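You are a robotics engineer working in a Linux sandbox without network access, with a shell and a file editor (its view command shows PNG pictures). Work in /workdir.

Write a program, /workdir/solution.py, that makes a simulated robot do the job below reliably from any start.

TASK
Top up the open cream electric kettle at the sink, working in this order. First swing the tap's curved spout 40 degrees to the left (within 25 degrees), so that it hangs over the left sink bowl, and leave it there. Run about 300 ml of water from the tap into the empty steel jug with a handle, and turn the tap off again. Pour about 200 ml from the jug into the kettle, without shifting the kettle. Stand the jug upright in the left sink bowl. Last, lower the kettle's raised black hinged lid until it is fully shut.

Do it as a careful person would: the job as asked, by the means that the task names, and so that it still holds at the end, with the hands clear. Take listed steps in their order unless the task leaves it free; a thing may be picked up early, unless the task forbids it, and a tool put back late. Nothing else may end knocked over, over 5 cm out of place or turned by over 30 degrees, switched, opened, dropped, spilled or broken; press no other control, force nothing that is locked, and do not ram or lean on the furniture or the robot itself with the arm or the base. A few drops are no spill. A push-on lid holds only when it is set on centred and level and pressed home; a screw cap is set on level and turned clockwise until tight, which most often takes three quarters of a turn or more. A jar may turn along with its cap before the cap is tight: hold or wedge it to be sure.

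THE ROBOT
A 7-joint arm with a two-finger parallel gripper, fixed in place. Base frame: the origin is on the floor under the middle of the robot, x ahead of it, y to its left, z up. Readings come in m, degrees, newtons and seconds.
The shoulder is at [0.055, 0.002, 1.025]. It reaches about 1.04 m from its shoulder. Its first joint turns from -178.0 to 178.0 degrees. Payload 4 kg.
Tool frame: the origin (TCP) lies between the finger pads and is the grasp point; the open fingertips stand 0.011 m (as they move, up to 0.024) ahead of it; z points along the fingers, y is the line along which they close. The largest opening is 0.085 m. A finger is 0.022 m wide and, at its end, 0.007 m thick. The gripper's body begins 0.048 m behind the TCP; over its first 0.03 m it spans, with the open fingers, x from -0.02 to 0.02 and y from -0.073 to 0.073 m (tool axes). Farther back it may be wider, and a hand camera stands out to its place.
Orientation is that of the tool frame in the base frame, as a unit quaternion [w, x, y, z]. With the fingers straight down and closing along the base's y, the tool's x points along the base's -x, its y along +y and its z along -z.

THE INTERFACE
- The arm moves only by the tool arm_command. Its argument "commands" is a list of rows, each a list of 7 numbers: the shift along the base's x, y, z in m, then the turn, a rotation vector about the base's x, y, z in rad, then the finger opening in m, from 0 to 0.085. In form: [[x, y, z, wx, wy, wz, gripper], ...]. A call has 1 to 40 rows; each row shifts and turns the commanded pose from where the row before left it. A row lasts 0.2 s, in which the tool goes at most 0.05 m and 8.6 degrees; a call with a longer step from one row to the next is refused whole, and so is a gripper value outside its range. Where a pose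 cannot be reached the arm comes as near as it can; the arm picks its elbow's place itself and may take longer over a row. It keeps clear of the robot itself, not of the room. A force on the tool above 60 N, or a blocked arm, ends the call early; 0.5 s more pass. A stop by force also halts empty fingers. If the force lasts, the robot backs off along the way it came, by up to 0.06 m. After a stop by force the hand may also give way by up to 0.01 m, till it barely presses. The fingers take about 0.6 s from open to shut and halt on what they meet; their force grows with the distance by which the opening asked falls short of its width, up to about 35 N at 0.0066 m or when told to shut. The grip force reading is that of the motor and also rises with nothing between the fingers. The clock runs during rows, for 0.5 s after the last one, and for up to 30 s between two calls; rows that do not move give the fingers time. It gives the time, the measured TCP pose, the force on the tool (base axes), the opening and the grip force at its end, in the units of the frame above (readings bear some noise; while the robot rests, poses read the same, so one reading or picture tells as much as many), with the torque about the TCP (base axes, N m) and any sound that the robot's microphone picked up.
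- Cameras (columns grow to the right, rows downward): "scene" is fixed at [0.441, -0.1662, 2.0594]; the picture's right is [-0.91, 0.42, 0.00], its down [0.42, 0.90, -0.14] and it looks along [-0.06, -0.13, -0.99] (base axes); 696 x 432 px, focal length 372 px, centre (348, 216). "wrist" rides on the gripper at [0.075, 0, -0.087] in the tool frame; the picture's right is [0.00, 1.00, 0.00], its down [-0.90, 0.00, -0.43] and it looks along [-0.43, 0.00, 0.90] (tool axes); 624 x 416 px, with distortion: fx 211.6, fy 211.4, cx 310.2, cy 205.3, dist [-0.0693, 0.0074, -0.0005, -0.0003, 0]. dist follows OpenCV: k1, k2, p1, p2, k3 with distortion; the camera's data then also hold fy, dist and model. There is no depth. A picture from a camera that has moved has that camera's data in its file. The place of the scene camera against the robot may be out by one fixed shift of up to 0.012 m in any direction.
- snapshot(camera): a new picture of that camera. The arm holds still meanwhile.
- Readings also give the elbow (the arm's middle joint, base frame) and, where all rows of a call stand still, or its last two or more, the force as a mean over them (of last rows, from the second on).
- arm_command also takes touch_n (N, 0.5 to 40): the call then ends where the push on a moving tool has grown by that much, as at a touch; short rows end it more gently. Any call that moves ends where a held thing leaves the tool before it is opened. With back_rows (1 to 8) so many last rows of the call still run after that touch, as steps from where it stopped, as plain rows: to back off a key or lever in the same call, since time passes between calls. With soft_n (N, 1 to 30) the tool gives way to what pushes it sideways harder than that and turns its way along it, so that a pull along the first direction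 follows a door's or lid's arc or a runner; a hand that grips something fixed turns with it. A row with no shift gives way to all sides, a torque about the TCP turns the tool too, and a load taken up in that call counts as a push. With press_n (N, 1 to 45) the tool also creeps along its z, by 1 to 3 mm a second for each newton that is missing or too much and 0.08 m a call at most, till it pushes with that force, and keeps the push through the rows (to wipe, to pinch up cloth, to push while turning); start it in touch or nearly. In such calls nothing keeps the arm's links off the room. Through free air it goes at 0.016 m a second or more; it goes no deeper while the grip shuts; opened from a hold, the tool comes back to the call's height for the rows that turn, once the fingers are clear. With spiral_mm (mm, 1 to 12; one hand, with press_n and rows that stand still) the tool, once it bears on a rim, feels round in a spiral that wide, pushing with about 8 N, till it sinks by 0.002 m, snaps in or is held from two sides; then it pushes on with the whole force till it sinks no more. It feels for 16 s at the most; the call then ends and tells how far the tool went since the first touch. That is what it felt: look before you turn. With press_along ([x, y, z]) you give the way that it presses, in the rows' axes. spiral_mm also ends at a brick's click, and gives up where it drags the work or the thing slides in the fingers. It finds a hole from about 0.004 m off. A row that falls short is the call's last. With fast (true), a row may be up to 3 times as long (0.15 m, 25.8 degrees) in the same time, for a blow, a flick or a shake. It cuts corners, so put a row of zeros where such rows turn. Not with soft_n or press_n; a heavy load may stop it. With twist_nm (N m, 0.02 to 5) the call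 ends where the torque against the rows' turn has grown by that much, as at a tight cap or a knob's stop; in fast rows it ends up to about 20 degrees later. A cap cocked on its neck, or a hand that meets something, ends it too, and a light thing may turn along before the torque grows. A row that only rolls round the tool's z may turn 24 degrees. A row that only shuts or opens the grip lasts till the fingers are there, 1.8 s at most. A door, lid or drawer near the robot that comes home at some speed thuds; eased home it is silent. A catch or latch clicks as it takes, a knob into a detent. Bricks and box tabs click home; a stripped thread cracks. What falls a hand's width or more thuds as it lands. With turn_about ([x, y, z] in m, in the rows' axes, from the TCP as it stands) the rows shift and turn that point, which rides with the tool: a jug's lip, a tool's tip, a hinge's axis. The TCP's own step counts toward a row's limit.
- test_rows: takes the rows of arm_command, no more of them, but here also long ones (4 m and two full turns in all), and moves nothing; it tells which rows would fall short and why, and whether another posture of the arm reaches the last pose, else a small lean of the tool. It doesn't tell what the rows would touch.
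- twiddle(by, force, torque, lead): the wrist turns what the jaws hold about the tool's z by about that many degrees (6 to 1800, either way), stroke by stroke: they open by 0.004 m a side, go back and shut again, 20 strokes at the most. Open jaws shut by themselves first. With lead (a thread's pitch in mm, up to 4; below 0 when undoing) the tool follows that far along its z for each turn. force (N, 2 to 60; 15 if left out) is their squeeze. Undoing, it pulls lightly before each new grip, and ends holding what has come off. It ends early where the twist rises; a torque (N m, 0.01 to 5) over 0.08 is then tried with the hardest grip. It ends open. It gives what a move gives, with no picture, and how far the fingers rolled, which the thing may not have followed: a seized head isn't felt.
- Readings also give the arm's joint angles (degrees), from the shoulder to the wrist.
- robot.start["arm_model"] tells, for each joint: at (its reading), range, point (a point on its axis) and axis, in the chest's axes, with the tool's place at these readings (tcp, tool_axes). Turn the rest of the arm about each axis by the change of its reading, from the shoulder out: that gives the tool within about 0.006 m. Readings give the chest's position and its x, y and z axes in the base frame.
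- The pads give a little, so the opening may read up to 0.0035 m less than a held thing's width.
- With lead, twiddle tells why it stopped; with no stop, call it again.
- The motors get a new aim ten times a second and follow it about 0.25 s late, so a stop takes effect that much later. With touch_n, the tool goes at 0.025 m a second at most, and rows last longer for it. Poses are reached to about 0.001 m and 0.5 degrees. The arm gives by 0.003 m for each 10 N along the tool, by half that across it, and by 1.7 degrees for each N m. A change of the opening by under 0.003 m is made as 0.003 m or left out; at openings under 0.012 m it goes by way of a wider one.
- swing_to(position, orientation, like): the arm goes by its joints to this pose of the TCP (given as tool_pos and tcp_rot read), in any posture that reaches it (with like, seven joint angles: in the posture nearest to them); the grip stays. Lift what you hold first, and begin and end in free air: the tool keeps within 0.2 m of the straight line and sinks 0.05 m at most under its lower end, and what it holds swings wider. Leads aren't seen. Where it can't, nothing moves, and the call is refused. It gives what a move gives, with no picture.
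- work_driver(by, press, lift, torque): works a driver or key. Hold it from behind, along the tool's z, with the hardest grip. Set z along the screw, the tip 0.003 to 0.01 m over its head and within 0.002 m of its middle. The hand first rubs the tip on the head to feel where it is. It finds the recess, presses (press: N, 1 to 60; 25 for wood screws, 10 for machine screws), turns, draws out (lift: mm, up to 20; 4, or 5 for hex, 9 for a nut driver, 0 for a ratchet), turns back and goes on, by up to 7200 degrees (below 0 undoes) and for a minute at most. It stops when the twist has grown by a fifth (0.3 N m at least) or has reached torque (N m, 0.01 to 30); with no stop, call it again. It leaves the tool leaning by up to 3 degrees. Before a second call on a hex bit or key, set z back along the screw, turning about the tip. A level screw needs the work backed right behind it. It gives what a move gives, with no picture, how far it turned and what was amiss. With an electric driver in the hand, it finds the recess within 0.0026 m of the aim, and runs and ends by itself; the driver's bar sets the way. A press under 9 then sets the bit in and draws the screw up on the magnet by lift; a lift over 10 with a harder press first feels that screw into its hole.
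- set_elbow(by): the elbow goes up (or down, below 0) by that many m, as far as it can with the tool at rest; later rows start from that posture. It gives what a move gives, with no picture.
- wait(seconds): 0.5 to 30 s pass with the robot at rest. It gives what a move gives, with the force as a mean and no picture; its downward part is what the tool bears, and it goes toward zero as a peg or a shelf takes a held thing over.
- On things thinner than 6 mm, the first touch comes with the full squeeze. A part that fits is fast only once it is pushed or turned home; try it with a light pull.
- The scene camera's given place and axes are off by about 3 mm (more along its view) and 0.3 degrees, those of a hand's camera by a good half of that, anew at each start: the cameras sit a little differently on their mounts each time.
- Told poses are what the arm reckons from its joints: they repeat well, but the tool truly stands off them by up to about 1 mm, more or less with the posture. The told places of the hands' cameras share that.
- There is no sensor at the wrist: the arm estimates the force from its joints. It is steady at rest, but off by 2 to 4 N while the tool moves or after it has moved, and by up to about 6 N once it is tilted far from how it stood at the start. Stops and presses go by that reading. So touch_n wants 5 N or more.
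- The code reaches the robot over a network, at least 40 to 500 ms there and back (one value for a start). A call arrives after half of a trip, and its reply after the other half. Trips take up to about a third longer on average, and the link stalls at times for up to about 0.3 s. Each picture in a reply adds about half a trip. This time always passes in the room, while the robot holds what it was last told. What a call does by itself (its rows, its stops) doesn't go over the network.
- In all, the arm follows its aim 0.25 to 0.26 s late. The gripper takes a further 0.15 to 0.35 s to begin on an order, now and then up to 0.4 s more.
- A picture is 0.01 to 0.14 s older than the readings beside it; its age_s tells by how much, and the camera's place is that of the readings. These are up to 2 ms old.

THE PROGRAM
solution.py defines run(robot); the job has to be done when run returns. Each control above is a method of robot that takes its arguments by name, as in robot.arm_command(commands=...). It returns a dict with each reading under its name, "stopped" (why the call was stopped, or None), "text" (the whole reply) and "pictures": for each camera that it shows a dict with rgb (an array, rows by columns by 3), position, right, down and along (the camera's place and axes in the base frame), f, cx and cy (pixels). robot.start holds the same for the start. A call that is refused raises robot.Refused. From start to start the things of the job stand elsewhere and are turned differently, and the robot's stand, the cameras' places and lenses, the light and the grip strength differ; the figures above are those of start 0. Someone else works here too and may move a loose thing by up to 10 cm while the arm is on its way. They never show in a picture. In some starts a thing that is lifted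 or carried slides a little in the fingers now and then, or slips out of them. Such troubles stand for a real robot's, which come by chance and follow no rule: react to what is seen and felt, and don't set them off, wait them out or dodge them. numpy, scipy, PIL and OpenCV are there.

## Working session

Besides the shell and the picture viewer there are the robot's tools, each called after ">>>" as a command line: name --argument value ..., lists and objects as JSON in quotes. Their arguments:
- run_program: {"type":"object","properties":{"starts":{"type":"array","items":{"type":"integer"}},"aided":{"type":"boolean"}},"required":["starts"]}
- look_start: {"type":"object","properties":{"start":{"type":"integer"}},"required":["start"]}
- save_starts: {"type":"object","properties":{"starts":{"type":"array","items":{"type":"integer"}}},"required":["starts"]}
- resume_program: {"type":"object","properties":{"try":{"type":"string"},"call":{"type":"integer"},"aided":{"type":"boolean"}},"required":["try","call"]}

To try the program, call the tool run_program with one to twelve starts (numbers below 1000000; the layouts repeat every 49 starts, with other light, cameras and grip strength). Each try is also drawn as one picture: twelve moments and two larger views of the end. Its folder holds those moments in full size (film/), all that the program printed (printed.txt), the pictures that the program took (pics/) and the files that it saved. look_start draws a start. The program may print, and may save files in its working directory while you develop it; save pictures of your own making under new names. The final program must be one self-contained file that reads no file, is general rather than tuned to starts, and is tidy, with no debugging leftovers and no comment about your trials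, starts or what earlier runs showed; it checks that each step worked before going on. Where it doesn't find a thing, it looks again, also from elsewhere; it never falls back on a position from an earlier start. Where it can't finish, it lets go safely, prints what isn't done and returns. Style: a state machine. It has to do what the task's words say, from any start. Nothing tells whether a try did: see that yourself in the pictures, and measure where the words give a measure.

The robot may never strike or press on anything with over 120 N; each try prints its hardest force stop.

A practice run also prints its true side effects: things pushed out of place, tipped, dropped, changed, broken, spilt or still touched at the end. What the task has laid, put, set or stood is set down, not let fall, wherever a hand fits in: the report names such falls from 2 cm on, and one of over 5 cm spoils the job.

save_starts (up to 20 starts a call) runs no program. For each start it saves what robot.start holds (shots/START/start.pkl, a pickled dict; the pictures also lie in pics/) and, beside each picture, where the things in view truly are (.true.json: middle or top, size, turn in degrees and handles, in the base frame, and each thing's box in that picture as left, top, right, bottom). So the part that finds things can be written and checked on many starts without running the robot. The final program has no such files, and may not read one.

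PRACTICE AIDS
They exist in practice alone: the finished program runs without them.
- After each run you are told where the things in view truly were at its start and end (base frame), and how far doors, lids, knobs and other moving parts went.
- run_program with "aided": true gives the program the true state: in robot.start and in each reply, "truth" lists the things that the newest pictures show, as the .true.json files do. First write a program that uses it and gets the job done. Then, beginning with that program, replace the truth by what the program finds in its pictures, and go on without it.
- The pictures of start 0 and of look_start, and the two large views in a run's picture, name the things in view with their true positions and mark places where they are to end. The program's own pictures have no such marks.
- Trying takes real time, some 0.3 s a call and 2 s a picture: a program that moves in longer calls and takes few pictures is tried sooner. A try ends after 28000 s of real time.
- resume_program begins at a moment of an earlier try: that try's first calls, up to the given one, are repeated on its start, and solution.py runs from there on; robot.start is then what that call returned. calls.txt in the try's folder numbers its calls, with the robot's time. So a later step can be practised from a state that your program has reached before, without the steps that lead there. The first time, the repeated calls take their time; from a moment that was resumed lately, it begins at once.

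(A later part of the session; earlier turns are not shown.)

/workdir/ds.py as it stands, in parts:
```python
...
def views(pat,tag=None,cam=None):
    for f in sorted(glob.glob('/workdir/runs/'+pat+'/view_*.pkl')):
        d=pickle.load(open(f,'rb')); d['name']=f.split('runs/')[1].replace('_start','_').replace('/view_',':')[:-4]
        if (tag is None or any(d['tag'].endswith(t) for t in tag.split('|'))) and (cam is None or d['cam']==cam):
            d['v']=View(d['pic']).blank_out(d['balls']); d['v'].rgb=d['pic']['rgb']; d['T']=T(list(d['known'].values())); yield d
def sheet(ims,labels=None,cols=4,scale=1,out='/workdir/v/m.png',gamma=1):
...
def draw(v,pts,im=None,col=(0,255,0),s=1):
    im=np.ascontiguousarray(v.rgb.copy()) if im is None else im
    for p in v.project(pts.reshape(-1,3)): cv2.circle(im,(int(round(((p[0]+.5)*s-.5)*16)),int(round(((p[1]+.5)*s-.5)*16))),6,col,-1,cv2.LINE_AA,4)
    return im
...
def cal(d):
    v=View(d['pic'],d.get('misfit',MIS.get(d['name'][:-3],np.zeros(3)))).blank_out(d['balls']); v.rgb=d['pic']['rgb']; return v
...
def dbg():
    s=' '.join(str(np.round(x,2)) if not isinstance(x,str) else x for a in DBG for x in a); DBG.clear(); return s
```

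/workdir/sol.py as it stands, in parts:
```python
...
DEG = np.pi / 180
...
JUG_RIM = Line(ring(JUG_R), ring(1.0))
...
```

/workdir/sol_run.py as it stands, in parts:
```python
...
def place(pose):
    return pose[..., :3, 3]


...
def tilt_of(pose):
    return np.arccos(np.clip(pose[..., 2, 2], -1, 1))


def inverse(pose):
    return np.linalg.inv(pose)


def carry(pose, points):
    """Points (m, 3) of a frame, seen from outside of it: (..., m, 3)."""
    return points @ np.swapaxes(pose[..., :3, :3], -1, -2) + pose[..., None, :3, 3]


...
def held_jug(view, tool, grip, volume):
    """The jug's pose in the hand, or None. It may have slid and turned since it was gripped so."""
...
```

>>> run_program --starts '[202,203,204]' --aided true

```text
start 202: the program ran to its end; ended at 312 s after 112 calls; force stops 0; side effects: none; picture: runs/019_start202/film.png
truly, at the start (base frame, m): tap spout middle [0.495, -0.549, 1.193], turned to 0.0 degrees (shut 0.0, open 75.0); steel jug middle [0.723, -0.072, 0.96], turned -55.0 degrees; kettle middle [0.12, -0.598, 0.743], turned 146.0 degrees; left sink bowl top [0.509, -0.276, 0.645], turned -135.0 degrees; kettle lid middle [0.101, -0.586, 0.901], turned to 81.8 degrees (shut 0.0, open 82.0)
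truly, at the end (base frame, m): tap spout middle [0.555, -0.528, 1.193], turned to -39.6 degrees (shut 0.0, open 75.0); steel jug middle [0.518, -0.282, 0.695], turned -49.0 degrees; kettle middle [0.12, -0.598, 0.743], turned 146.0 degrees; left sink bowl top [0.509, -0.276, 0.645], turned -135.0 degrees; kettle lid middle [0.143, -0.614, 0.844], turned to -0.0 degrees (shut 0.0, open 82.0); kettle switch middle [0.153, -0.504, 0.667], turned to 0.0 degrees (shut 0.0, open 14.0); tap lever middle [0.511, -0.606, 0.967], turned to -0.0 degrees (shut 0.0, open 50.0); washing-up liquid bottle middle [0.53, -0.724, 1.01], turned -129.0 degrees; bottle cap middle [0.53, -0.724, 1.13], turned -129.0 degrees
truly, parts that move: tap spout turns from 0 (shut) to 75 (open) degrees: 0 at the start, -39.6 to 0.4 on the way, -39.6 at the end; kettle lid turns from 0 (shut) to 82 (open) degrees: 81.8 at the start, -0 to 81.8 on the way, -0 at the end; spray head turns from 0 (shut) to 30 (open) degrees: 10 at the start, 10 to 10 on the way, 10 at the end; tap lever turns from 0 (shut) to 50 (open) degrees: 0 at the start, 0 to 0.1 on the way, -0 at the end; teal tongs arm turns from -3 (shut) to 4 (open) degrees: -3 at the start, -3 to -3 on the way, -3 at the end; tongs arm turns from 0 (shut) to 20 (open) degrees: -0 at the start, -0 to -0 on the way, -0 at the end; kettle switch turns from 0 (shut) to 14 (open) degrees: 0 at the start, 0 to 0 on the way, 0 at the end
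Ran about 297 ml and poured about 196 ml.
The job is done.

start 203: the program ran to its end; ended at 312 s after 111 calls; force stops 0; side effects: none; picture: runs/019_start203/film.png
truly, at the start (base frame, m): tap spout middle [0.495, -0.62, 1.193], turned to 0.0 degrees (shut 0.0, open 75.0); steel jug middle [0.744, -0.065, 0.96], turned -60.0 degrees; kettle middle [0.253, -0.662, 0.743], turned -63.0 degrees; left sink bowl top [0.509, -0.346, 0.645], turned -135.0 degrees; kettle lid middle [0.264, -0.681, 0.901], turned to 81.8 degrees (shut 0.0, open 82.0)
truly, at the end (base frame, m): tap spout middle [0.556, -0.598, 1.193], turned to -39.9 degrees (shut 0.0, open 75.0); steel jug middle [0.523, -0.35, 0.695], turned -80.0 degrees; kettle middle [0.253, -0.662, 0.743], turned -63.0 degrees; left sink bowl top [0.509, -0.346, 0.645], turned -135.0 degrees; kettle lid middle [0.241, -0.636, 0.844], turned to -0.0 degrees (shut 0.0, open 82.0); tap lever middle [0.511, -0.676, 0.967], turned to -0.0 degrees (shut 0.0, open 50.0); spray head middle [0.561, -0.469, 1.056], turned to 10.0 degrees (shut 0.0, open 30.0); washing-up liquid bottle middle [0.477, -0.848, 1.01], turned -129.0 degrees; bottle cap middle [0.477, -0.848, 1.13], turned -129.0 degrees; kettle switch middle [0.179, -0.727, 0.667], turned to 0.0 degrees (shut 0.0, open 14.0)
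truly, parts that move: tap spout turns from 0 (shut) to 75 (open) degrees: 0 at the start, -39.9 to 0 on the way, -39.9 at the end; kettle lid turns from 0 (shut) to 82 (open) degrees: 81.8 at the start, -0 to 81.8 on the way, -0 at the end; spray head turns from 0 (shut) to 30 (open) degrees: 10 at the start, 10 to 10 on the way, 10 at the end; teal tongs arm turns from -3 (shut) to 4 (open) degrees: -3 at the start, -3 to -3 on the way, -3 at the end; tongs arm turns from 0 (shut) to 20 (open) degrees: -0 at the start, -0 to -0 on the way, -0 at the end; tap lever turns from 0 (shut) to 50 (open) degrees: 0 at the start, 0 to 0 on the way, -0 at the end; kettle switch turns from 0 (shut) to 14 (open) degrees: 0 at the start, 0 to 0 on the way, 0 at the end
Ran about 295 ml and poured about 198 ml.
The job is done.

start 204: the program ran to its end; ended at 361 s after 124 calls; force stops 0; side effects: none; picture: runs/019_start204/film.png
truly, at the start (base frame, m): tap spout middle [0.46, -0.513, 1.193], turned to 0.0 degrees (shut 0.0, open 75.0); steel jug middle [0.761, 0.064, 0.96], turned -32.0 degrees; kettle middle [0.26, -0.6, 0.743], turned 50.0 degrees; left sink bowl top [0.474, -0.24, 0.645], turned -135.0 degrees; kettle lid middle [0.273, -0.583, 0.901], turned to 81.8 degrees (shut 0.0, open 82.0); drain tray middle [0.866, -0.002, 0.923], turned -130.0 degrees; teal tongs arm middle [0.834, -0.206, 1.047], turned to -3.0 degrees (shut -3.0, open 4.0)
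truly, at the end (base frame, m): tap spout middle [0.521, -0.492, 1.193], turned to -40.2 degrees (shut 0.0, open 75.0); steel jug middle [0.56, -0.358, 0.695], turned -158.0 degrees; kettle middle [0.26, -0.6, 0.743], turned 50.0 degrees; left sink bowl top [0.474, -0.24, 0.645], turned -135.0 degrees; kettle lid middle [0.273, -0.583, 0.901], turned to 81.8 degrees (shut 0.0, open 82.0); spray head middle [0.527, -0.363, 1.056], turned to 10.0 degrees (shut 0.0, open 30.0); tap lever middle [0.476, -0.57, 0.967], turned to -0.0 degrees (shut 0.0, open 50.0); steel tongs middle [0.829, -0.279, 1.055], turned -130.0 degrees; kettle switch middle [0.349, -0.643, 0.667], turned to 0.0 degrees (shut 0.0, open 14.0); washing-up liquid bottle middle [0.499, -0.684, 1.01], turned -129.0 degrees; teal tongs arm middle [0.834, -0.206, 1.047], turned to -3.0 degrees (shut -3.0, open 4.0); nylon ladle middle [0.877, -0.238, 0.991], turned -55.0 degrees; teal tongs middle [0.854, -0.209, 1.042], turned 158.0 degrees; utensil pot middle [0.904, -0.221, 0.969], turned -136.0 degrees; tongs arm middle [0.86, -0.242, 1.064], turned to -0.0 degrees (shut 0.0, open 20.0); melon baller middle [0.895, -0.192, 0.987], turned -112.0 degrees
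truly, parts that move: tap spout turns from 0 (shut) to 75 (open) degrees: 0 at the start, -40.2 to 0.1 on the way, -40.2 at the end; kettle lid turns from 0 (shut) to 82 (open) degrees: 81.8 at the start, 81.8 to 81.8 on the way, 81.8 at the end; teal tongs arm turns from -3 (shut) to 4 (open) degrees: -3 at the start, -3 to -3 on the way, -3 at the end; tongs arm turns from 0 (shut) to 20 (open) degrees: -0 at the start, -0 to -0 on the way, -0 at the end; spray head turns from 0 (shut) to 30 (open) degrees: 10 at the start, 10 to 10 on the way, 10 at the end; tap lever turns from 0 (shut) to 50 (open) degrees: 0 at the start, 0 to 0.2 on the way, -0 at the end; kettle switch turns from 0 (shut) to 14 (open) degrees: 0 at the start, 0 to 0 on the way, 0 at the end
Trying to carry the jug to the kettle: the jug has slid too far in the fingers.
Trying to carry the jug to the kettle: the jug has slid too far in the fingers.
Trying to stand the jug in the left bowl: the jug met nothing to stand on.
Trying to stand the jug in the left bowl: found no clear way to set the jug down.
Trying to stand the jug in the left bowl: found no clear way to set the jug down.
Trying to stand the jug in the left bowl: found no clear way to set the jug down.
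Trying to stand the jug in the left bowl: found no clear way to set the jug down.
Trying to stand the jug in the left bowl: found no clear way to set the jug down.
Ran about 297 ml and poured about 0 ml.
Not done: pour into the kettle; stand the jug in the left bowl; shut the lid.
```

```bash
cd /workdir && cat runs/019_start204/dbg.txt | cut -c1-220
```

```text
== survey call 0 t=0 in_jug 0 poured 0 flow 38.0 swing 0.0
view 1 call 1 t=0 w=0.0853 survey scene 
    jug 0.841
view 2 call 6 t=14 w=0.0853 survey.look_at wrist  sink [  4. -12.   0.  -0.] jug [  -6.    7.    1. -148.]
view 3 call 11 t=28 w=0.0853 survey.look_at wrist  sink [  4. -12.   0.  -0.] jug [  -6.    7.    1. -148.]
    kettle 1.355 4.901
== swing_spout call 11 t=28 in_jug 0 poured 0 flow 38.0 swing 0.0
== find_jug call 19 t=53 in_jug 0 poured 0 flow 38.0 swing 40.0
view 4 call 22 t=60 w=0.0847 find_jug.look_at wrist  sink [ 0. -2.  0. -0.] jug [  -6.    7.    1. -148.] kettle [ 0.  3. -0.  2.]
    jug 0.743
    handle 0.849 0.291
== fetch_jug call 22 t=60 in_jug 0 poured 0 flow 38.0 swing 40.0
view 5 call 25 t=68 w=0.0397 fetch_jug.pick_up wrist  sink [ 0. -2.  0. -0.] jug [-1.  1. -0. -1.] kettle [ 0.  3. -0.  2.]
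    jug 0.673
view 6 call 29 t=77 w=0.0075 fetch_jug.pick_up.check_firm_grip.check_grip wrist  sink [ 0. -2.  0. -0.] jug [-2.  2.  2. -0.] kettle [ 0.  3. -0.  2.]
    held 0.497 [ 0.889  0.104 -4.014] [-3.161 -1.772]
== place_jug call 29 t=77 in_jug 0 poured 0 flow 38.0 swing 40.0
view 7 call 31 t=86 w=0.0075 place_jug.check_grip wrist  sink [ 0. -2.  0. -0.] jug [-2.  1.  2.  0.] kettle [ 0.  3. -0.  2.]
    held 0.5 [ 0.37   1.388 -0.281] [-1.685 -1.225]
view 8 call 36 t=95 w=0.0400 place_jug wrist  sink [ 0. -2.  0. -0.] jug [-1.  1.  1. -0.] kettle [ 0.  3. -0.  2.]
    jug 0.562
== run_water call 36 t=95 in_jug 0 poured 0 flow 38.0 swing 40.0
view 9 call 46 t=125 w=0.0099 run_water scene  sink [ 0. -2.  0. -0.] jug [-2.  2.  0. -0.] kettle [ 0.  3. -0.  2.]
    jug 0.435
== shut_tap call 47 t=133 in_jug 0 poured 0 flow 38.0 swing 40.0
== gauge_jug call 50 t=139 in_jug 0 poured 0 flow 38.0 swing 40.0
view 10 call 56 t=156 w=0.0847 gauge_jug.agreed.standing_readings.look_at wrist  sink [ 0. -2.  0. -0.] jug [-2.  2.  0. -0.] kettle [ 0.  3. -0.  2.]
    jug 0.641
    water 0.444
    reading 183.532 expected 201.943
== run_water call 56 t=156 in_jug 190 poured 0 flow 35.7 swing 40.0
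view 11 call 65 t=184 w=0.0099 run_water scene  sink [ 0. -2.  0. -0.] jug [-3.  1.  0. -0.] kettle [ 0.  3. -0.  2.]
    jug 0.44
== shut_tap call 66 t=189 in_jug 190 poured 0 flow 35.7 swing 40.0
== gauge_jug call 69 t=195 in_jug 190 poured 0 flow 35.7 swing 40.0
view 12 call 74 t=209 w=0.0853 gauge_jug.agreed.standing_readings.look_at wrist  sink [ 0. -2.  0. -0.] jug [-3.  1.  0. -0.] kettle [ 0.  3. -0.  2.]
    jug 0.66
    water 0.464
    reading 295.626 expected 300.819
== take_jug call 74 t=209 in_jug 297 poured 0 flow 34.6 swing 40.0
view 13 call 77 t=219 w=0.0853 take_jug.find_kettle.look_at wrist  sink [ 0. -2.  0. -0.] jug [-3.  1.  0. -0.] kettle [ 0.  3. -0.  2.]
    kettle 1.548 3.71
view 14 call 82 t=238 w=0.0400 take_jug.pick_up wrist  sink [ 0. -2.  0. -0.] jug [-3.  1.  0. -0.] kettle [-1.  1. -0.  2.]
    jug 0.535
view 15 call 86 t=246 w=0.0072 take_jug.pick_up.check_firm_grip.check_grip wrist  sink [ 0. -2.  0. -0.] jug [ 3. -6. 12.  3.] kettle [-1.  1. -0.  2.]
    held 0.396 [-1.554 -0.583  8.357] [7.201 3.362]
== carry_jug call 86 t=246 in_jug 297 poured 0 flow 34.6 swing 40.0
view 16 call 88 t=252 w=0.0064 carry_jug.check_firm_grip.check_grip wrist  sink [ 0. -2.  0. -0.] jug [ 0. -4. 17.  3.] kettle [-1.  1. -0.  2.]
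    held 0.428 [-6.249  0.622 22.649] [ 0.555 -1.535]
!! Setback('the jug has slid too far in the fingers')
== recover call 88 t=252 in_jug 297 poured 0 flow 34.6 swing 40.0
== place_jug call 88 t=252 in_jug 297 poured 0 flow 34.6 swing 40.0
view 17 call 90 t=259 w=0.0061 place_jug.check_grip wrist  sink [ 0. -2.  0. -0.] jug [-2. -6. -4.  2.] kettle [-1.  1. -0.  2.]
    held 0.456 [ 0.658  0.608 -3.367] [2.451 1.422]
view 18 call 95 t=269 w=0.0400 place_jug wrist  sink [ 0. -2.  0. -0.] jug [-3. -2.  1.  2.] kettle [-1.  1. -0.  2.]
    jug 0.576
== take_jug call 95 t=269 in_jug 297 poured 0 flow 34.6 swing 40.0
view 19 call 101 t=286 w=0.0853 take_jug.find_kettle.look_at wrist  sink [ 0. -2.  0. -0.] jug [-2.  1.  1.  2.] kettle [-1.  1. -0.  2.]
    kettle 1.497 3.803
view 20 call 106 t=306 w=0.0403 take_jug.pick_up wrist  sink [ 0. -2.  0. -0.] jug [-2.  1.  1.  2.] kettle [-1.  1. -0.  1.]
    jug 0.579
view 21 call 110 t=314 w=0.0072 take_jug.pick_up.check_firm_grip.check_grip wrist  sink [ 0. -2.  0. -0.] jug [6. 0. 7. 8.] kettle [-1.  1. -0.  1.]
    held 0.46 [1.554 0.475 7.904] [0.877 4.094]
== carry_jug call 110 t=314 in_jug 297 poured 0 flow 34.6 swing 40.0
view 22 call 112 t=320 w=0.0072 carry_jug.check_firm_grip.check_grip wrist  sink [ 0. -2.  0. -0.] jug [-0. -4.  7.  3.] kettle [-1.  1. -0.  1.]
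    held 0.433 [-2.961  0.754 -0.624] [4.183 5.023]
    lookout hidden 0.0 0.052
view 23 call 114 t=328 w=0.0075 carry_jug.check_firm_grip.check_grip wrist  sink [ 0. -2.  0. -0.] jug [-2.  1. -1.  4.] kettle [-1.  1. -0.  1.]
    held 0.444 [-2.31  -1.072  3.132] [-1.076 -0.012]
    kettle 1.629 0.055
view 24 call 116 t=336 w=0.0029 carry_jug.check_firm_grip.check_grip wrist  sink [ 0. -2.  0. -0.] jug [ -2. -24.   4.  -1.] kettle [-1.  1. -0.  1.]
    held 0.46 [-2.258  1.946 15.095] [-6.032  4.21 ]
!! Setback('the jug has slid too far in the fingers')
== recover call 116 t=336 in_jug 297 poured 0 flow 34.6 swing 40.0
== place_jug call 116 t=336 in_jug 297 poured 0 flow 34.6 swing 40.0
view 25 call 119 t=349 w=0.0052 place_jug.check_grip wrist  sink [ 0. -2.  0. -0.] jug [-0. -7. 17.  1.] kettle [-1.  1. -0.  1.]
    held 0.287 [-3.426 -4.296 19.884] [ 5.34  -3.061]
!! Setback('the jug met nothing to stand on')
== recover call 121 t=355 in_jug 297 poured 0 flow 34.6 swing 40.0
== place_jug call 121 t=355 in_jug 297 poured 0 flow 34.6 swing 40.0
!! Setback('found no clear way to set the jug down')
== recover call 121 t=355 in_jug 297 poured 0 flow 34.6 swing 40.0
== place_jug call 121 t=355 in_jug 297 poured 0 flow 34.6 swing 40.0
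!! Setback('found no clear way to set the jug down')
== recover call 121 t=355 in_jug 297 poured 0 flow 34.6 swing 40.0
== place_jug call 121 t=355 in_jug 297 poured 0 flow 34.6 swing 40.0
!! Setback('found no clear way to set the jug down')
== recover call 121 t=355 in_jug 297 poured 0 flow 34.6 swing 40.0
== place_jug call 121 t=355 in_jug 297 poured 0 flow 34.6 swing 40.0
!! Setback('found no clear way to set the jug down')
== recover call 121 t=355 in_jug 297 poured 0 flow 34.6 swing 40.0
== place_jug call 121 t=355 in_jug 297 poured 0 flow 34.6 swing 40.0
!! Setback('found no clear way to set the jug down')
== place_jug call 121 t=355 in_jug 297 poured 0 flow 34.6 swing 40.0
!! Setback('found no clear way to set the jug down')
```

```bash
cd /workdir && sed -n '76,130p' runs/019_start204/log.txt | cut -c1-330
```

```text
76 swing_to 7.3s {'position': [0.22, -0.563, 1.031], 'orientation': [0.117, 0.784, -0.59, 0.156], 'like': [-74.375, 23.377, -0.018, 84.046, -0.219, 50.077, 0.56]} time: 218.6 | tool_pos: [0.2198, -0.5627, 1.0302] | force: [1.5, 3.3, -1.2] | finger_gap: 0.0853 | gripper_force: 0.0 | joint angles: [-73.6, 23.5, 1.1, 84.0, -0.9, 50
77 snapshot 1.8s {'camera': 'wrist'} taken
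78 arm_command 13.7s {'commands': '3 rows gap 0.040'} time: 227.4 | tool_pos: [0.2199, -0.5627, 1.0304] | force: [1.6, 3.4, -1.2] | mean force: [1.63, 3.29, -1.23] | finger_gap: 0.04 | gripper_force: 0.0 | joint angles: [-73.6, 23.4, 1.1, 84.0, -0.9, 50.3, 1.3]
79 arm_command 2.9s {'commands': '3 rows gap 0.040'} time: 229.5 | tool_pos: [0.2214, -0.5538, 1.0619] | force: [0.4, 2.9, -1.8] | finger_gap: 0.04 | gripper_force: 0.1 | joint angles: [-72.9, 21.3, 1.4, 81.4, -0.8, 55.1, 0.7]
80 swing_to 7.4s {'position': [0.402, -0.289, 1.136], 'orientation': [0.174, 0.713, -0.651, 0.191], 'like': [-34.206, 6.279, -13.21, 90.944, 29.779, 71.04, -70.418]} time: 234.3 | tool_pos: [0.4018, -0.2885, 1.136] | force: [-0.1, 1.9, -1.2] | finger_gap: 0.04 | gripper_force: 0.0 | joint angles: [-31.8, 6.3, -10.4, 90.8, 29.2, 
81 arm_command 6.6s {'commands': '12 rows gap 0.040'} time: 237.5 | tool_pos: [0.4899, -0.3729, 0.7992] | force: [-0.3, 2.5, -0.2] | finger_gap: 0.04 | gripper_force: 0.1 | joint angles: [-26.9, 44.2, 1.3, 101.4, 56.5, 29.4, -106.2]
82 snapshot 1.6s {'camera': 'wrist'} taken
83 arm_command 6.9s {'commands': '16 rows gap 0.040', 'touch_n': 8} time: 242.1 | tool_pos: [0.4885, -0.3711, 0.7307] | force: [0.9, 2.5, -0.1] | finger_gap: 0.04 | gripper_force: 0.0 | joint angles: [-21.8, 52.4, 9.0, 102.4, 64.2, 20.5, -118.5]
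84 arm_command 4.9s {'commands': '3 rows gap 0.000'} time: 244.0 | tool_pos: [0.4893, -0.3708, 0.731] | force: [0.1, 4.2, -0.5] | mean force: [0.59, 3.48, 0.21] | finger_gap: 0.0072 | gripper_force: 20.6 | joint angles: [-21.6, 52.2, 9.5, 102.8, 64.7, 19.4, -119.0]
85 arm_command 4.4s {'commands': '6 rows gap 0.000'} time: 246.2 | tool_pos: [0.4881, -0.3719, 0.7712] | force: [-0.8, 1.3, -6.2] | finger_gap: 0.0072 | gripper_force: 20.9 | joint angles: [-25.3, 47.2, 4.1, 102.3, 59.1, 25.4, -110.4]
86 snapshot 1.7s {'camera': 'wrist'} taken
87 arm_command 38.9s {'commands': '21 rows gap 0.000'} time: 252.0 | tool_pos: [0.3799, -0.2515, 1.0726] | force: [-1.4, 2.0, -7.2] | finger_gap: 0.0064 | gripper_force: 21.0 | joint angles: [-34.7, 1.1, -10.6, 106.2, 22.7, 57.2, -71.8]
88 snapshot 4.7s {'camera': 'wrist'} taken
89 arm_command 28.5s {'commands': '26 rows gap 0.000'} time: 259.1 | tool_pos: [0.5004, -0.3279, 0.8005] | force: [0.8, 3.2, -5.3] | finger_gap: 0.0061 | gripper_force: 20.1 | joint angles: [-27.1, 49.1, -8.8, 87.4, 43.5, 53.6, -136.4]
90 snapshot 3.6s {'camera': 'wrist'} taken
91 arm_command 8.2s {'commands': '5 rows gap 0.000'} time: 261.9 | tool_pos: [0.5, -0.3283, 0.7757] | force: [-0.2, 2.9, -4.8] | finger_gap: 0.0061 | gripper_force: 20.3 | joint angles: [-26.4, 51.5, -7.4, 87.9, 44.3, 50.9, -138.1]
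92 arm_command 9.9s {'commands': '12 rows gap 0.000', 'touch_n': 6} time: 265.1 | tool_pos: [0.5004, -0.3284, 0.7512] | force: [-0.4, 2.4, -1.0] | finger_gap: 0.0052 | gripper_force: 20.0 | joint angles: [-25.8, 54.0, -6.7, 88.2, 46.2, 48.6, -141.0] | stopped in row 12: the force on the tool changed by as much as was asked; the 
93 arm_command 3.8s {'commands': '3 rows gap 0.040'} time: 266.8 | tool_pos: [0.5004, -0.3284, 0.7513] | force: [-0.7, 2.0, 0.4] | mean force: [-0.71, 2.23, 0.2] | finger_gap: 0.04 | gripper_force: 0.1 | joint angles: [-25.8, 54.0, -6.7, 88.2, 46.1, 48.6, -141.0]
94 arm_command 3.6s {'commands': '6 rows gap 0.040'} time: 268.8 | tool_pos: [0.5004, -0.3277, 0.8214] | force: [0.3, 2.4, -2.2] | finger_gap: 0.04 | gripper_force: 0.1 | joint angles: [-26.6, 47.0, -8.2, 87.2, 42.0, 55.0, -134.7]
95 snapshot 2.2s {'camera': 'wrist'} taken
96 arm_command 4.6s {'commands': '3 rows gap 0.085'} time: 271.8 | tool_pos: [0.5003, -0.3276, 0.821] | force: [0.5, 2.5, -2.4] | mean force: [0.34, 2.42, -2.35] | finger_gap: 0.0853 | gripper_force: 0.1 | joint angles: [-26.6, 47.0, -8.2, 87.2, 42.0, 55.1, -134.7]
97 arm_command 5.6s {'commands': '10 rows gap 0.085'} time: 274.9 | tool_pos: [0.5086, -0.2155, 1.082] | force: [-0.4, 3.2, -0.4] | finger_gap: 0.0853 | gripper_force: 0.0 | joint angles: [-17.9, 28.8, -14.4, 68.9, 32.8, 91.8, -125.0]
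98 swing_to 8.0s {'position': [0.378, -0.311, 1.095], 'orientation': [-0.164, -0.544, 0.821, -0.044], 'like': [-40.958, 20.136, -14.514, 76.63, 23.937, 89.026, -87.35]} time: 279.2 | tool_pos: [0.3782, -0.3111, 1.0955] | force: [1.5, 2.9, -2.1] | finger_gap: 0.0853 | gripper_force: 0.0 | joint angles: [-40.8, 20.1, -14.2, 76.7, 
99 swing_to 9.7s {'position': [0.222, -0.571, 1.052], 'orientation': [0.117, 0.784, -0.589, 0.156], 'like': [-74.321, 23.674, 0.03, 79.546, -0.243, 54.281, 0.581]} time: 284.6 | tool_pos: [0.2226, -0.5708, 1.0516] | force: [1.2, 2.4, -0.4] | finger_gap: 0.0853 | gripper_force: 0.0 | joint angles: [-74.1, 23.6, 0.2, 79.8, -0.1, 5
100 arm_command 2.2s {'commands': '3 rows gap 0.085'} time: 285.9 | tool_pos: [0.2211, -0.5647, 1.0304] | force: [0.0, 1.7, -1.0] | finger_gap: 0.0853 | gripper_force: 0.1 | joint angles: [-73.9, 23.6, 0.3, 83.8, -0.1, 50.1, 0.3]
101 snapshot 1.5s {'camera': 'wrist'} taken
102 arm_command 13.9s {'commands': '3 rows gap 0.040'} time: 294.8 | tool_pos: [0.221, -0.5647, 1.0306] | force: [-0.2, 1.9, -1.1] | mean force: [-0.1, 1.86, -1.1] | finger_gap: 0.0403 | gripper_force: 0.1 | joint angles: [-74.0, 23.6, 0.3, 83.8, -0.1, 50.1, 0.4]
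103 arm_command 3.7s {'commands': '4 rows gap 0.040'} time: 296.9 | tool_pos: [0.1672, -0.5468, 1.063] | force: [0.0, 2.4, -2.1] | finger_gap: 0.0403 | gripper_force: 0.0 | joint angles: [-80.1, 18.5, 0.3, 85.4, -3.1, 53.7, 7.7]
104 swing_to 9.8s {'position': [0.383, -0.284, 1.068], 'orientation': [-0.194, -0.641, 0.722, -0.172], 'like': [-27.785, 9.743, -8.002, 99.646, 33.414, 67.099, -89.183]} time: 303.0 | tool_pos: [0.3832, -0.2834, 1.0677] | force: [1.0, 2.0, 0.3] | finger_gap: 0.0403 | gripper_force: 0.0 | joint angles: [-26.7, 9.7, -6.9, 99.8, 33
105 arm_command 5.5s {'commands': '10 rows gap 0.040'} time: 305.8 | tool_pos: [0.4861, -0.3591, 0.7991] | force: [0.1, 2.4, 0.5] | finger_gap: 0.0403 | gripper_force: 0.1 | joint angles: [-23.9, 45.8, 1.4, 97.3, 48.9, 37.9, -111.9]
106 snapshot 1.6s {'camera': 'wrist'} taken
107 arm_command 7.1s {'commands': '16 rows gap 0.040', 'touch_n': 8} time: 310.4 | tool_pos: [0.4872, -0.3594, 0.7296] | force: [0.6, 1.1, -0.7] | finger_gap: 0.0403 | gripper_force: 0.1 | joint angles: [-21.3, 53.9, 5.6, 97.4, 53.7, 30.6, -120.2]
108 arm_command 4.5s {'commands': '3 rows gap 0.000'} time: 312.3 | tool_pos: [0.4878, -0.3593, 0.7301] | force: [1.0, 4.0, -0.5] | mean force: [1.4, 2.67, -0.48] | finger_gap: 0.0081 | gripper_force: 21.0 | joint angles: [-21.1, 53.6, 6.0, 98.0, 54.2, 29.5, -120.8]
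109 arm_command 5.8s {'commands': '6 rows gap 0.000'} time: 314.4 | tool_pos: [0.4871, -0.3589, 0.7695] | force: [2.0, 1.5, -6.0] | finger_gap: 0.0072 | gripper_force: 21.1 | joint angles: [-22.8, 49.1, 3.3, 97.6, 50.6, 34.5, -115.1]
110 snapshot 1.7s {'camera': 'wrist'} taken
111 arm_command 15.0s {'commands': '21 rows gap 0.000'} time: 320.2 | tool_pos: [0.3833, -0.2364, 1.0714] | force: [1.1, 1.2, -8.7] | finger_gap: 0.0072 | gripper_force: 20.6 | joint angles: [-21.6, 6.4, -5.3, 101.1, 28.4, 68.8, -90.4]
112 snapshot 1.9s {'camera': 'wrist'} taken
113 arm_command 14.1s {'commands': '19 rows gap 0.000'} time: 327.6 | tool_pos: [0.2442, -0.5359, 1.0706] | force: [0.0, 2.4, -6.3] | finger_gap: 0.0075 | gripper_force: 21.3 | joint angles: [-74.0, 20.9, 6.9, 80.9, -19.3, 60.0, 25.8]
114 snapshot 2.3s {'camera': 'wrist'} taken
115 arm_command 21.4s {'commands': '24 rows gap 0.000'} time: 336.1 | tool_pos: [0.1384, -0.6669, 1.0874] | force: [0.2, 1.7, -7.4] | finger_gap: 0.0029 | gripper_force: 16.8 | joint angles: [-72.2, 39.5, 11.1, 46.1, 7.3, 77.8, 30.4]
116 snapshot 1.9s {'camera': 'wrist'} taken
117 arm_command 15.6s {'commands': '16 rows gap 0.000'} time: 341.7 | tool_pos: [0.1943, -0.3959, 1.0714] | force: [0.3, 1.5, -5.1] | finger_gap: 0.0032 | gripper_force: 16.9 | joint angles: [-67.7, -0.6, 9.3, 107.4, -9.7, 51.1, 5.8]
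118 arm_command 21.8s {'commands': '32 rows gap 0.000'} time: 349.3 | tool_pos: [0.5153, -0.3245, 0.7925] | force: [1.1, 2.8, -6.4] | finger_gap: 0.0052 | gripper_force: 19.2 | joint angles: [-34.4, 53.6, -14.6, 74.9, 31.3, 62.6, -136.6]
119 snapshot 2.5s {'camera': 'wrist'} taken
120 arm_command 4.3s {'commands': '3 rows gap 0.000'} time: 351.7 | tool_pos: [0.5142, -0.3167, 0.7868] | force: [0.2, 1.9, -5.1] | finger_gap: 0.0052 | gripper_force: 19.3 | joint angles: [-28.8, 53.0, -10.6, 79.1, 35.5, 59.6, -143.2]
121 arm_command 8.5s {'commands': '12 rows gap 0.000', 'touch_n': 6} time: 354.9 | tool_pos: [0.5138, -0.3174, 0.7592] | force: [-2.4, 1.7, 0.1] | finger_gap: 0.0035 | gripper_force: 17.3 | joint angles: [-28.9, 55.7, -10.8, 79.5, 37.3, 57.1, -145.5]
122 arm_command 5.7s {'commands': '40 rows gap 0.000', 'touch_n': 6} time: 357.0 | tool_pos: [0.5147, -0.316, 0.759] | force: [0.6, 2.6, -2.0] | finger_gap: 0.0035 | gripper_force: 17.2 | joint angles: [-28.8, 55.7, -10.6, 79.5, 37.0, 57.0, -145.2] | stopped in row 3: the force on the tool changed by as much as was asked; the co
123 arm_command 3.1s {'commands': '3 rows gap 0.040'} time: 358.8 | tool_pos: [0.5138, -0.3175, 0.7591] | force: [-0.2, 2.0, -1.0] | mean force: [0.04, 2.09, -1.36] | finger_gap: 0.04 | gripper_force: 0.0 | joint angles: [-28.8, 55.6, -10.4, 79.7, 37.2, 56.8, -145.3]
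124 arm_command 2.6s {'commands': '6 rows gap 0.040'} time: 360.7 | tool_pos: [0.5142, -0.3172, 0.8296] | force: [0.8, 2.4, -2.6] | finger_gap: 0.04 | gripper_force: 0.0 | joint angles: [-29.8, 49.4, -12.6, 77.9, 35.1, 64.2, -141.3]
```

```bash
cd /workdir && export OMP_NUM_THREADS=1 OPENBLAS_NUM_THREADS=1 && cat > t8.py <<'E'
from ds import *
import sys
ims=[];lab=[]
for a in sys.argv[1:]:
    for d in views(a,tag='check_grip'):
        v=cal(d); j=[t for t in d['truth'] if t['name']=='steel jug']
        g=held_jug(v,d['tool'],d['grip'],d['in_jug'])
        J=d['tool']@(d['grip'] if g is None else g)
        c=carry(inverse(d['tool']),np.array([j[0]['centre']]))[0]*1e3 if j else None
        print(d['name'],d['tag'][:14],'centre in tool',None if c is None else c.round(1),'tcp in jug',(place(inverse(J)@d['tool'])*1e3).round(0),'tilt %.0f'%(tilt_of(J)/DEG),{k:x for k,x in j[0].items() if k not in('name','box','centre','handles')} if j else '',dbg())
        ims.append(draw(v,carry(J,JUG_RIM.points))); lab.append(d['name'])
sheet(ims,lab,cols=3,scale=0.8)
E
python3 t8.py 019_start204; grep -h -o "finger_gap: 0.00[0-9]* | gripper_force: [0-9.]*" runs/019_start202/log.txt | sort | uniq -c | sort -rn | head -5;  grep -h -o "finger_gap: 0.00[0-9]* | gripper_force: [0-9.]*" runs/019_start203/log.txt | sort | uniq -c | sort -rn | head -5
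```

```text
019_204:06 fetch_jug.pick centre in tool [-33.3  42.9  22.7] tcp in jug [ 22. -48. -19.] tilt 4 {'size': [0.151, 0.114, 0.1], 'yaw': -33.0, 'tilt': 2, 'foot_top_z': [0.98, 1.086]} held 0.5 [ 0.89  0.1  -4.01] [-3.16 -1.77]
019_204:07 place_jug.chec centre in tool [-33.6  43.3  22.1] tcp in jug [ 24. -49. -15.] tilt 2 {'size': [0.151, 0.114, 0.1], 'yaw': -71.0, 'tilt': 2, 'foot_top_z': [0.682, 0.786]} held 0.5 [ 0.37  1.39 -0.28] [-1.69 -1.23]
019_204:15 take_jug.pick_ centre in tool [-35.  -44.4  33.2] tcp in jug [15. 52. -7.] tilt 8 {'size': [0.151, 0.114, 0.1], 'yaw': -74.0, 'tilt': 10, 'foot_top_z': [0.66, 0.789]} held 0.4 [-1.55 -0.58  8.36] [7.2  3.36]
019_204:16 carry_jug.chec centre in tool [-40.9 -40.3  51.7] tcp in jug [20. 54. 16.] tilt 2 {'size': [0.151, 0.114, 0.1], 'yaw': -74.0, 'tilt': 6, 'foot_top_z': [0.957, 1.07]} held 0.43 [-6.25  0.62 22.65] [ 0.56 -1.54]
019_204:17 place_jug.chec centre in tool [-40.2 -38.8  54.6] tcp in jug [19. 53. 13.] tilt 3 {'size': [0.151, 0.114, 0.1], 'yaw': -115.0, 'tilt': 5, 'foot_top_z': [0.681, 0.797]} held 0.46 [ 0.66  0.61 -3.37] [2.45 1.42]
019_204:21 take_jug.pick_ centre in tool [-30.3 -58.   30.4] tcp in jug [-10.  52.  -9.] tilt 4 {'size': [0.151, 0.114, 0.1], 'yaw': -121.0, 'tilt': 6, 'foot_top_z': [0.668, 0.788]} held 0.46 [1.55 0.47 7.9 ] [0.88 4.09]
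019_204:22 carry_jug.chec centre in tool [-34.2 -54.1  37.7] tcp in jug [-12.  51.  -8.] tilt 7 {'size': [0.151, 0.114, 0.1], 'yaw': -116.0, 'tilt': 8, 'foot_top_z': [0.962, 1.087]} held 0.43 [-2.96  0.75 -0.62] [4.18 5.02]
019_204:23 carry_jug.chec centre in tool [-34.5 -54.   37.3] tcp in jug [-14.  52.  -4.] tilt 1 {'size': [0.151, 0.114, 0.1], 'yaw': -79.0, 'tilt': 2, 'foot_top_z': [0.976, 1.083]} held 0.44 [-2.31 -1.07  3.13] [-1.08 -0.01]
019_204:24 carry_jug.chec centre in tool [-31.5 -56.3  51.2] tcp in jug [-10.  50.   7.] tilt 25 {'size': [0.151, 0.114, 0.1], 'yaw': -68.0, 'tilt': 26, 'foot_top_z': [0.942, 1.089]} held 0.46 [-2.26  1.95 15.1 ] [-6.03  4.21]
019_204:25 place_jug.chec centre in tool [-37.8 -46.6  67.5] tcp in jug [-8. 57. 26.] tilt 6 {'size': [0.151, 0.114, 0.1], 'yaw': -160.0, 'tilt': 11, 'foot_top_z': [0.657, 0.78]} held 0.29 [-3.43 -4.3  19.88] [ 5.34 -3.06]
      3 finger_gap: 0.0068 | gripper_force: 23.9
      2 finger_gap: 0.0068 | gripper_force: 23.6
      2 finger_gap: 0.0068 | gripper_force: 23.5
      1 finger_gap: 0.0072 | gripper_force: 24.0
      1 finger_gap: 0.0072 | gripper_force: 23.7
      3 finger_gap: 0.0077 | gripper_force: 34.7
      2 finger_gap: 0.0077 | gripper_force: 35.2
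      2 finger_gap: 0.0077 | gripper_force: 34.9
      1 finger_gap: 0.0099 | gripper_force: 35.1
      1 finger_gap: 0.0099 | gripper_force: 35.0
```

View /workdir/v/m.png

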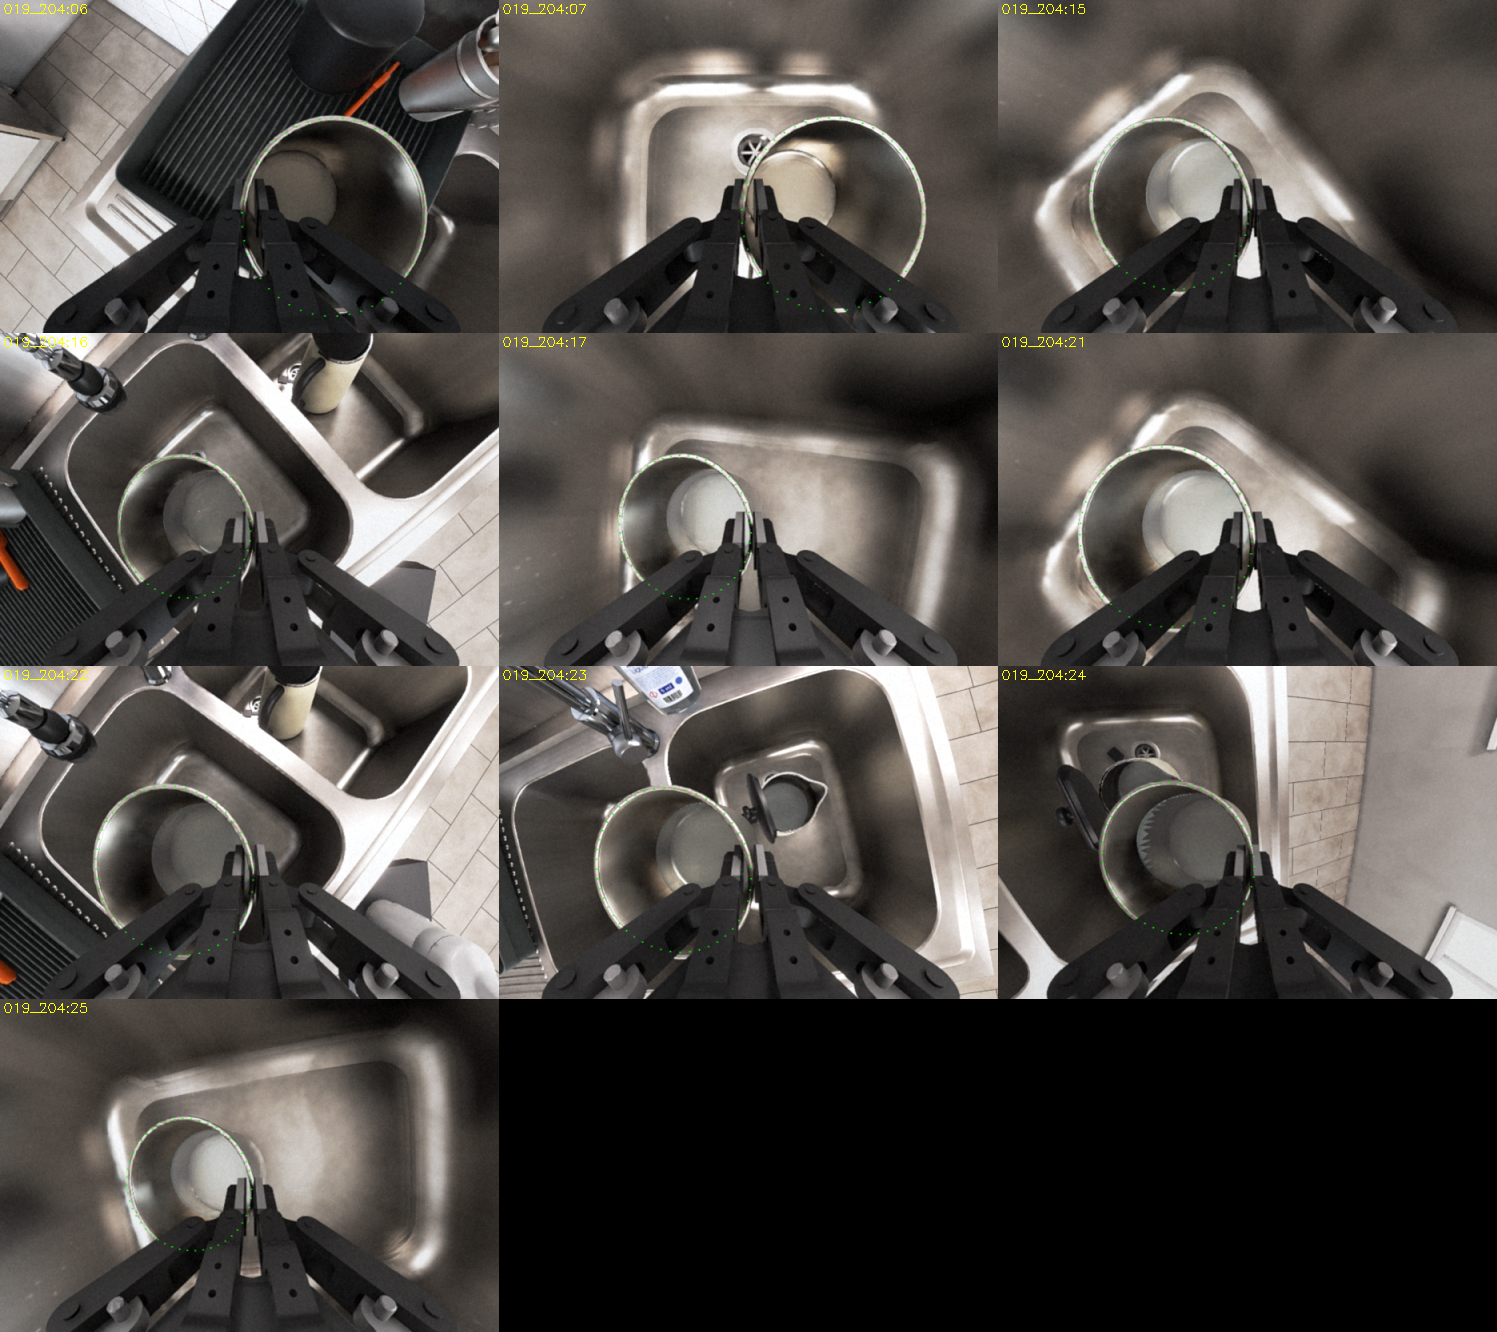

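```bash
cd /workdir && export OMP_NUM_THREADS=1 OPENBLAS_NUM_THREADS=1 && python3 t8.py 019_start202 019_start203 015_start200 015_start201 | sed -e "s/'size': \[0.151, 0.114, 0.1\], //" -e "s/, 'foot_top_z.*//" ; for r in 015_start200 015_start201 012_start1 012_start12 012_start46; do echo $r; grep -h -o "finger_gap: 0.00[0-9]* | gripper_force: [0-9.]*" runs/$r/log.txt | sort | uniq -c | sort -rn | head -2; done
```

```text
019_202:06 fetch_jug.pick centre in tool [-23.5 -67.2  42.9] tcp in jug [-36.  36.  -8.] tilt 11 {'yaw': -61.0, 'tilt': 10
019_202:07 place_jug.chec centre in tool [-23.8 -66.7  43.8] tcp in jug [-33.  33.  -6.] tilt 4 {'yaw': -106.0, 'tilt': 2
019_202:15 take_jug.pick_ centre in tool [-24.6  42.3  28. ] tcp in jug [ 28. -48.  -9.] tilt 2 {'yaw': -103.0, 'tilt': 2
019_202:16 carry_jug.chec centre in tool [-24.2  41.9  27.8] tcp in jug [ 28. -48. -10.] tilt 2 {'yaw': -103.0, 'tilt': 2
019_202:17 carry_jug.chec centre in tool [-24.6  41.9  27.8] tcp in jug [ 28. -47. -10.] tilt 2 {'yaw': -177.0, 'tilt': 2
019_202:18 carry_jug.chec centre in tool [-25.   42.3  27.1] tcp in jug [ 27. -45. -10.] tilt 32 {'yaw': 132.0, 'tilt': 33
019_202:19 pour.check_fir centre in tool [-25.3  42.2  28.3] tcp in jug [ 27. -46. -10.] tilt 39 {'yaw': 133.0, 'tilt': 41
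019_202:20 pour.agreed.he centre in tool [-24.5  43.1  28.4] tcp in jug [ 25. -44. -15.] tilt 39 {'yaw': 134.0, 'tilt': 41
019_202:21 place_jug.chec centre in tool [-24.5  42.6  28.4] tcp in jug [ 27. -48. -12.] tilt 1 {'yaw': -49.0, 'tilt': 2
019_203:06 fetch_jug.pick centre in tool [-27.1 -65.4  26.2] tcp in jug [-43.  30. -18.] tilt 3 {'yaw': -59.0, 'tilt': 2
019_203:07 place_jug.chec centre in tool [-27.8 -65.7  26.4] tcp in jug [-43.  30. -16.] tilt 3 {'yaw': -103.0, 'tilt': 2
019_203:15 take_jug.pick_ centre in tool [-31.7 -61.9  23.7] tcp in jug [-33.  43. -13.] tilt 1 {'yaw': -100.0, 'tilt': 2
019_203:16 carry_jug.chec centre in tool [-31.6 -60.7  23.5] tcp in jug [-32.  42.  -9.] tilt 1 {'yaw': -100.0, 'tilt': 2
019_203:17 carry_jug.chec centre in tool [-31.5 -61.5  23.5] tcp in jug [-33.  43. -12.] tilt 2 {'yaw': -120.0, 'tilt': 2
019_203:18 carry_jug.chec centre in tool [-31.2 -61.   23. ] tcp in jug [-32.  42. -14.] tilt 33 {'yaw': -127.0, 'tilt': 34
019_203:19 pour.check_fir centre in tool [-30.8 -61.3  23.7] tcp in jug [-32.  41. -14.] tilt 41 {'yaw': -125.0, 'tilt': 42
019_203:20 pour.agreed.he centre in tool [-31.5 -61.3  23.9] tcp in jug [-33.  41. -14.] tilt 41 {'yaw': -125.0, 'tilt': 42
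019_203:21 place_jug.chec centre in tool [-32.1 -61.3  23.7] tcp in jug [-33.  43. -12.] tilt 1 {'yaw': -79.0, 'tilt': 2
015_200:06 fetch_jug.pick centre in tool [-14.1  69.8  31.6] tcp in jug [-52.   8. -16.] tilt 1 {'yaw': 91.0, 'tilt': 1
015_200:07 place_jug.chec centre in tool [-15.2  68.9  31.5] tcp in jug [-52.  10. -16.] tilt 1 {'yaw': 54.0, 'tilt': 1
015_200:15 take_jug.pick_ centre in tool [-17.3  70.   31.7] tcp in jug [-54.   6. -14.] tilt 1 {'yaw': 54.0, 'tilt': 2
015_200:16 carry_jug.chec centre in tool [-17.3  70.   32.2] tcp in jug [-53.   7. -12.] tilt 0 {'yaw': 54.0, 'tilt': 2
015_200:17 carry_jug.chec centre in tool [-18.   70.1  31.8] tcp in jug [-53.   8. -13.] tilt 1 {'yaw': -15.0, 'tilt': 2
015_200:18 carry_jug.chec centre in tool [-16.3  69.1  31.6] tcp in jug [-54.   6. -12.] tilt 32 {'yaw': -68.0, 'tilt': 32
015_200:19 pour.check_fir centre in tool [-17.3  69.4  31.7] tcp in jug [-54.   7. -10.] tilt 41 {'yaw': -71.0, 'tilt': 40
015_200:20 pour.check_fir centre in tool [-16.8  70.1  31.6] tcp in jug [-52.   9. -15.] tilt 48 {'yaw': -74.0, 'tilt': 50
015_200:21 pour.check_fir centre in tool [-16.5  69.5  31.8] tcp in jug [-54.   7. -14.] tilt 61 {'yaw': -77.0, 'tilt': 60
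015_200:22 pour.check_fir centre in tool [-16.8  69.5  32.3] tcp in jug [-51.   9. -15.] tilt 65 {'yaw': -80.0, 'tilt': 67
015_200:23 pour.agreed.he centre in tool [-16.   69.9  31.6] tcp in jug [-53.   7. -16.] tilt 40 {'yaw': -70.0, 'tilt': 40
015_200:24 place_jug.chec centre in tool [-16.4  70.2  32.3] tcp in jug [-50.   6. -13.] tilt 2 {'yaw': 66.0, 'tilt': 2
015_201:06 fetch_jug.pick centre in tool [-8.3 65.8 36.3] tcp in jug [-41.  31. -17.] tilt 3 {'yaw': 116.0, 'tilt': 2
015_201:07 place_jug.chec centre in tool [-9.  66.8 36.3] tcp in jug [-42.  32. -17.] tilt 3 {'yaw': 78.0, 'tilt': 2
015_201:16 take_jug.pick_ centre in tool [  4.9 -48.1  39.5] tcp in jug [ 11. -53. -12.] tilt 1 {'yaw': 80.0, 'tilt': 2
015_201:17 carry_jug.chec centre in tool [  4.5 -47.7  39.7] tcp in jug [ 11. -53. -12.] tilt 1 {'yaw': 80.0, 'tilt': 3
015_201:18 carry_jug.chec centre in tool [  5.3 -48.8  39.9] tcp in jug [ 11. -53. -11.] tilt 1 {'yaw': 86.0, 'tilt': 3
015_201:19 carry_jug.chec centre in tool [  5.5 -49.   38.8] tcp in jug [ 11. -52. -12.] tilt 32 {'yaw': 94.0, 'tilt': 34
015_201:20 pour.check_fir centre in tool [  5.6 -48.7  39.5] tcp in jug [ 10. -53. -10.] tilt 40 {'yaw': 96.0, 'tilt': 42
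015_201:21 pour.check_fir centre in tool [  5.9 -49.1  38.3] tcp in jug [ 10. -52. -12.] tilt 50 {'yaw': 99.0, 'tilt': 52
015_201:22 pour.check_fir centre in tool [  5.7 -48.5  39. ] tcp in jug [ 10. -52.  -8.] tilt 58 {'yaw': 103.0, 'tilt': 61
015_201:23 pour.check_fir centre in tool [  6.  -48.2  38.9] tcp in jug [ 10. -50. -13.] tilt 66 {'yaw': 107.0, 'tilt': 68
015_201:24 pour.agreed.he centre in tool [  5.9 -48.3  39. ] tcp in jug [ 10. -52. -11.] tilt 40 {'yaw': 96.0, 'tilt': 41
015_201:25 place_jug.chec centre in tool [  5.4 -48.1  39. ] tcp in jug [ 11. -53. -11.] tilt 0 {'yaw': 125.0, 'tilt': 2
015_start200
      7 finger_gap: 0.0071 | gripper_force: 40.8
      2 finger_gap: 0.0071 | gripper_force: 41.1
015_start201
      3 finger_gap: 0.0049 | gripper_force: 21.3
      2 finger_gap: 0.0076 | gripper_force: 22.9
012_start1
      4 finger_gap: 0.0082 | gripper_force: 44.8
      2 finger_gap: 0.0082 | gripper_force: 45.0
012_start12
      2 finger_gap: 0.0068 | gripper_force: 45.0
      2 finger_gap: 0.0068 | gripper_force: 44.8
012_start46
      4 finger_gap: 0.0075 | gripper_force: 44.9
      2 finger_gap: 0.0075 | gripper_force: 45.2
```

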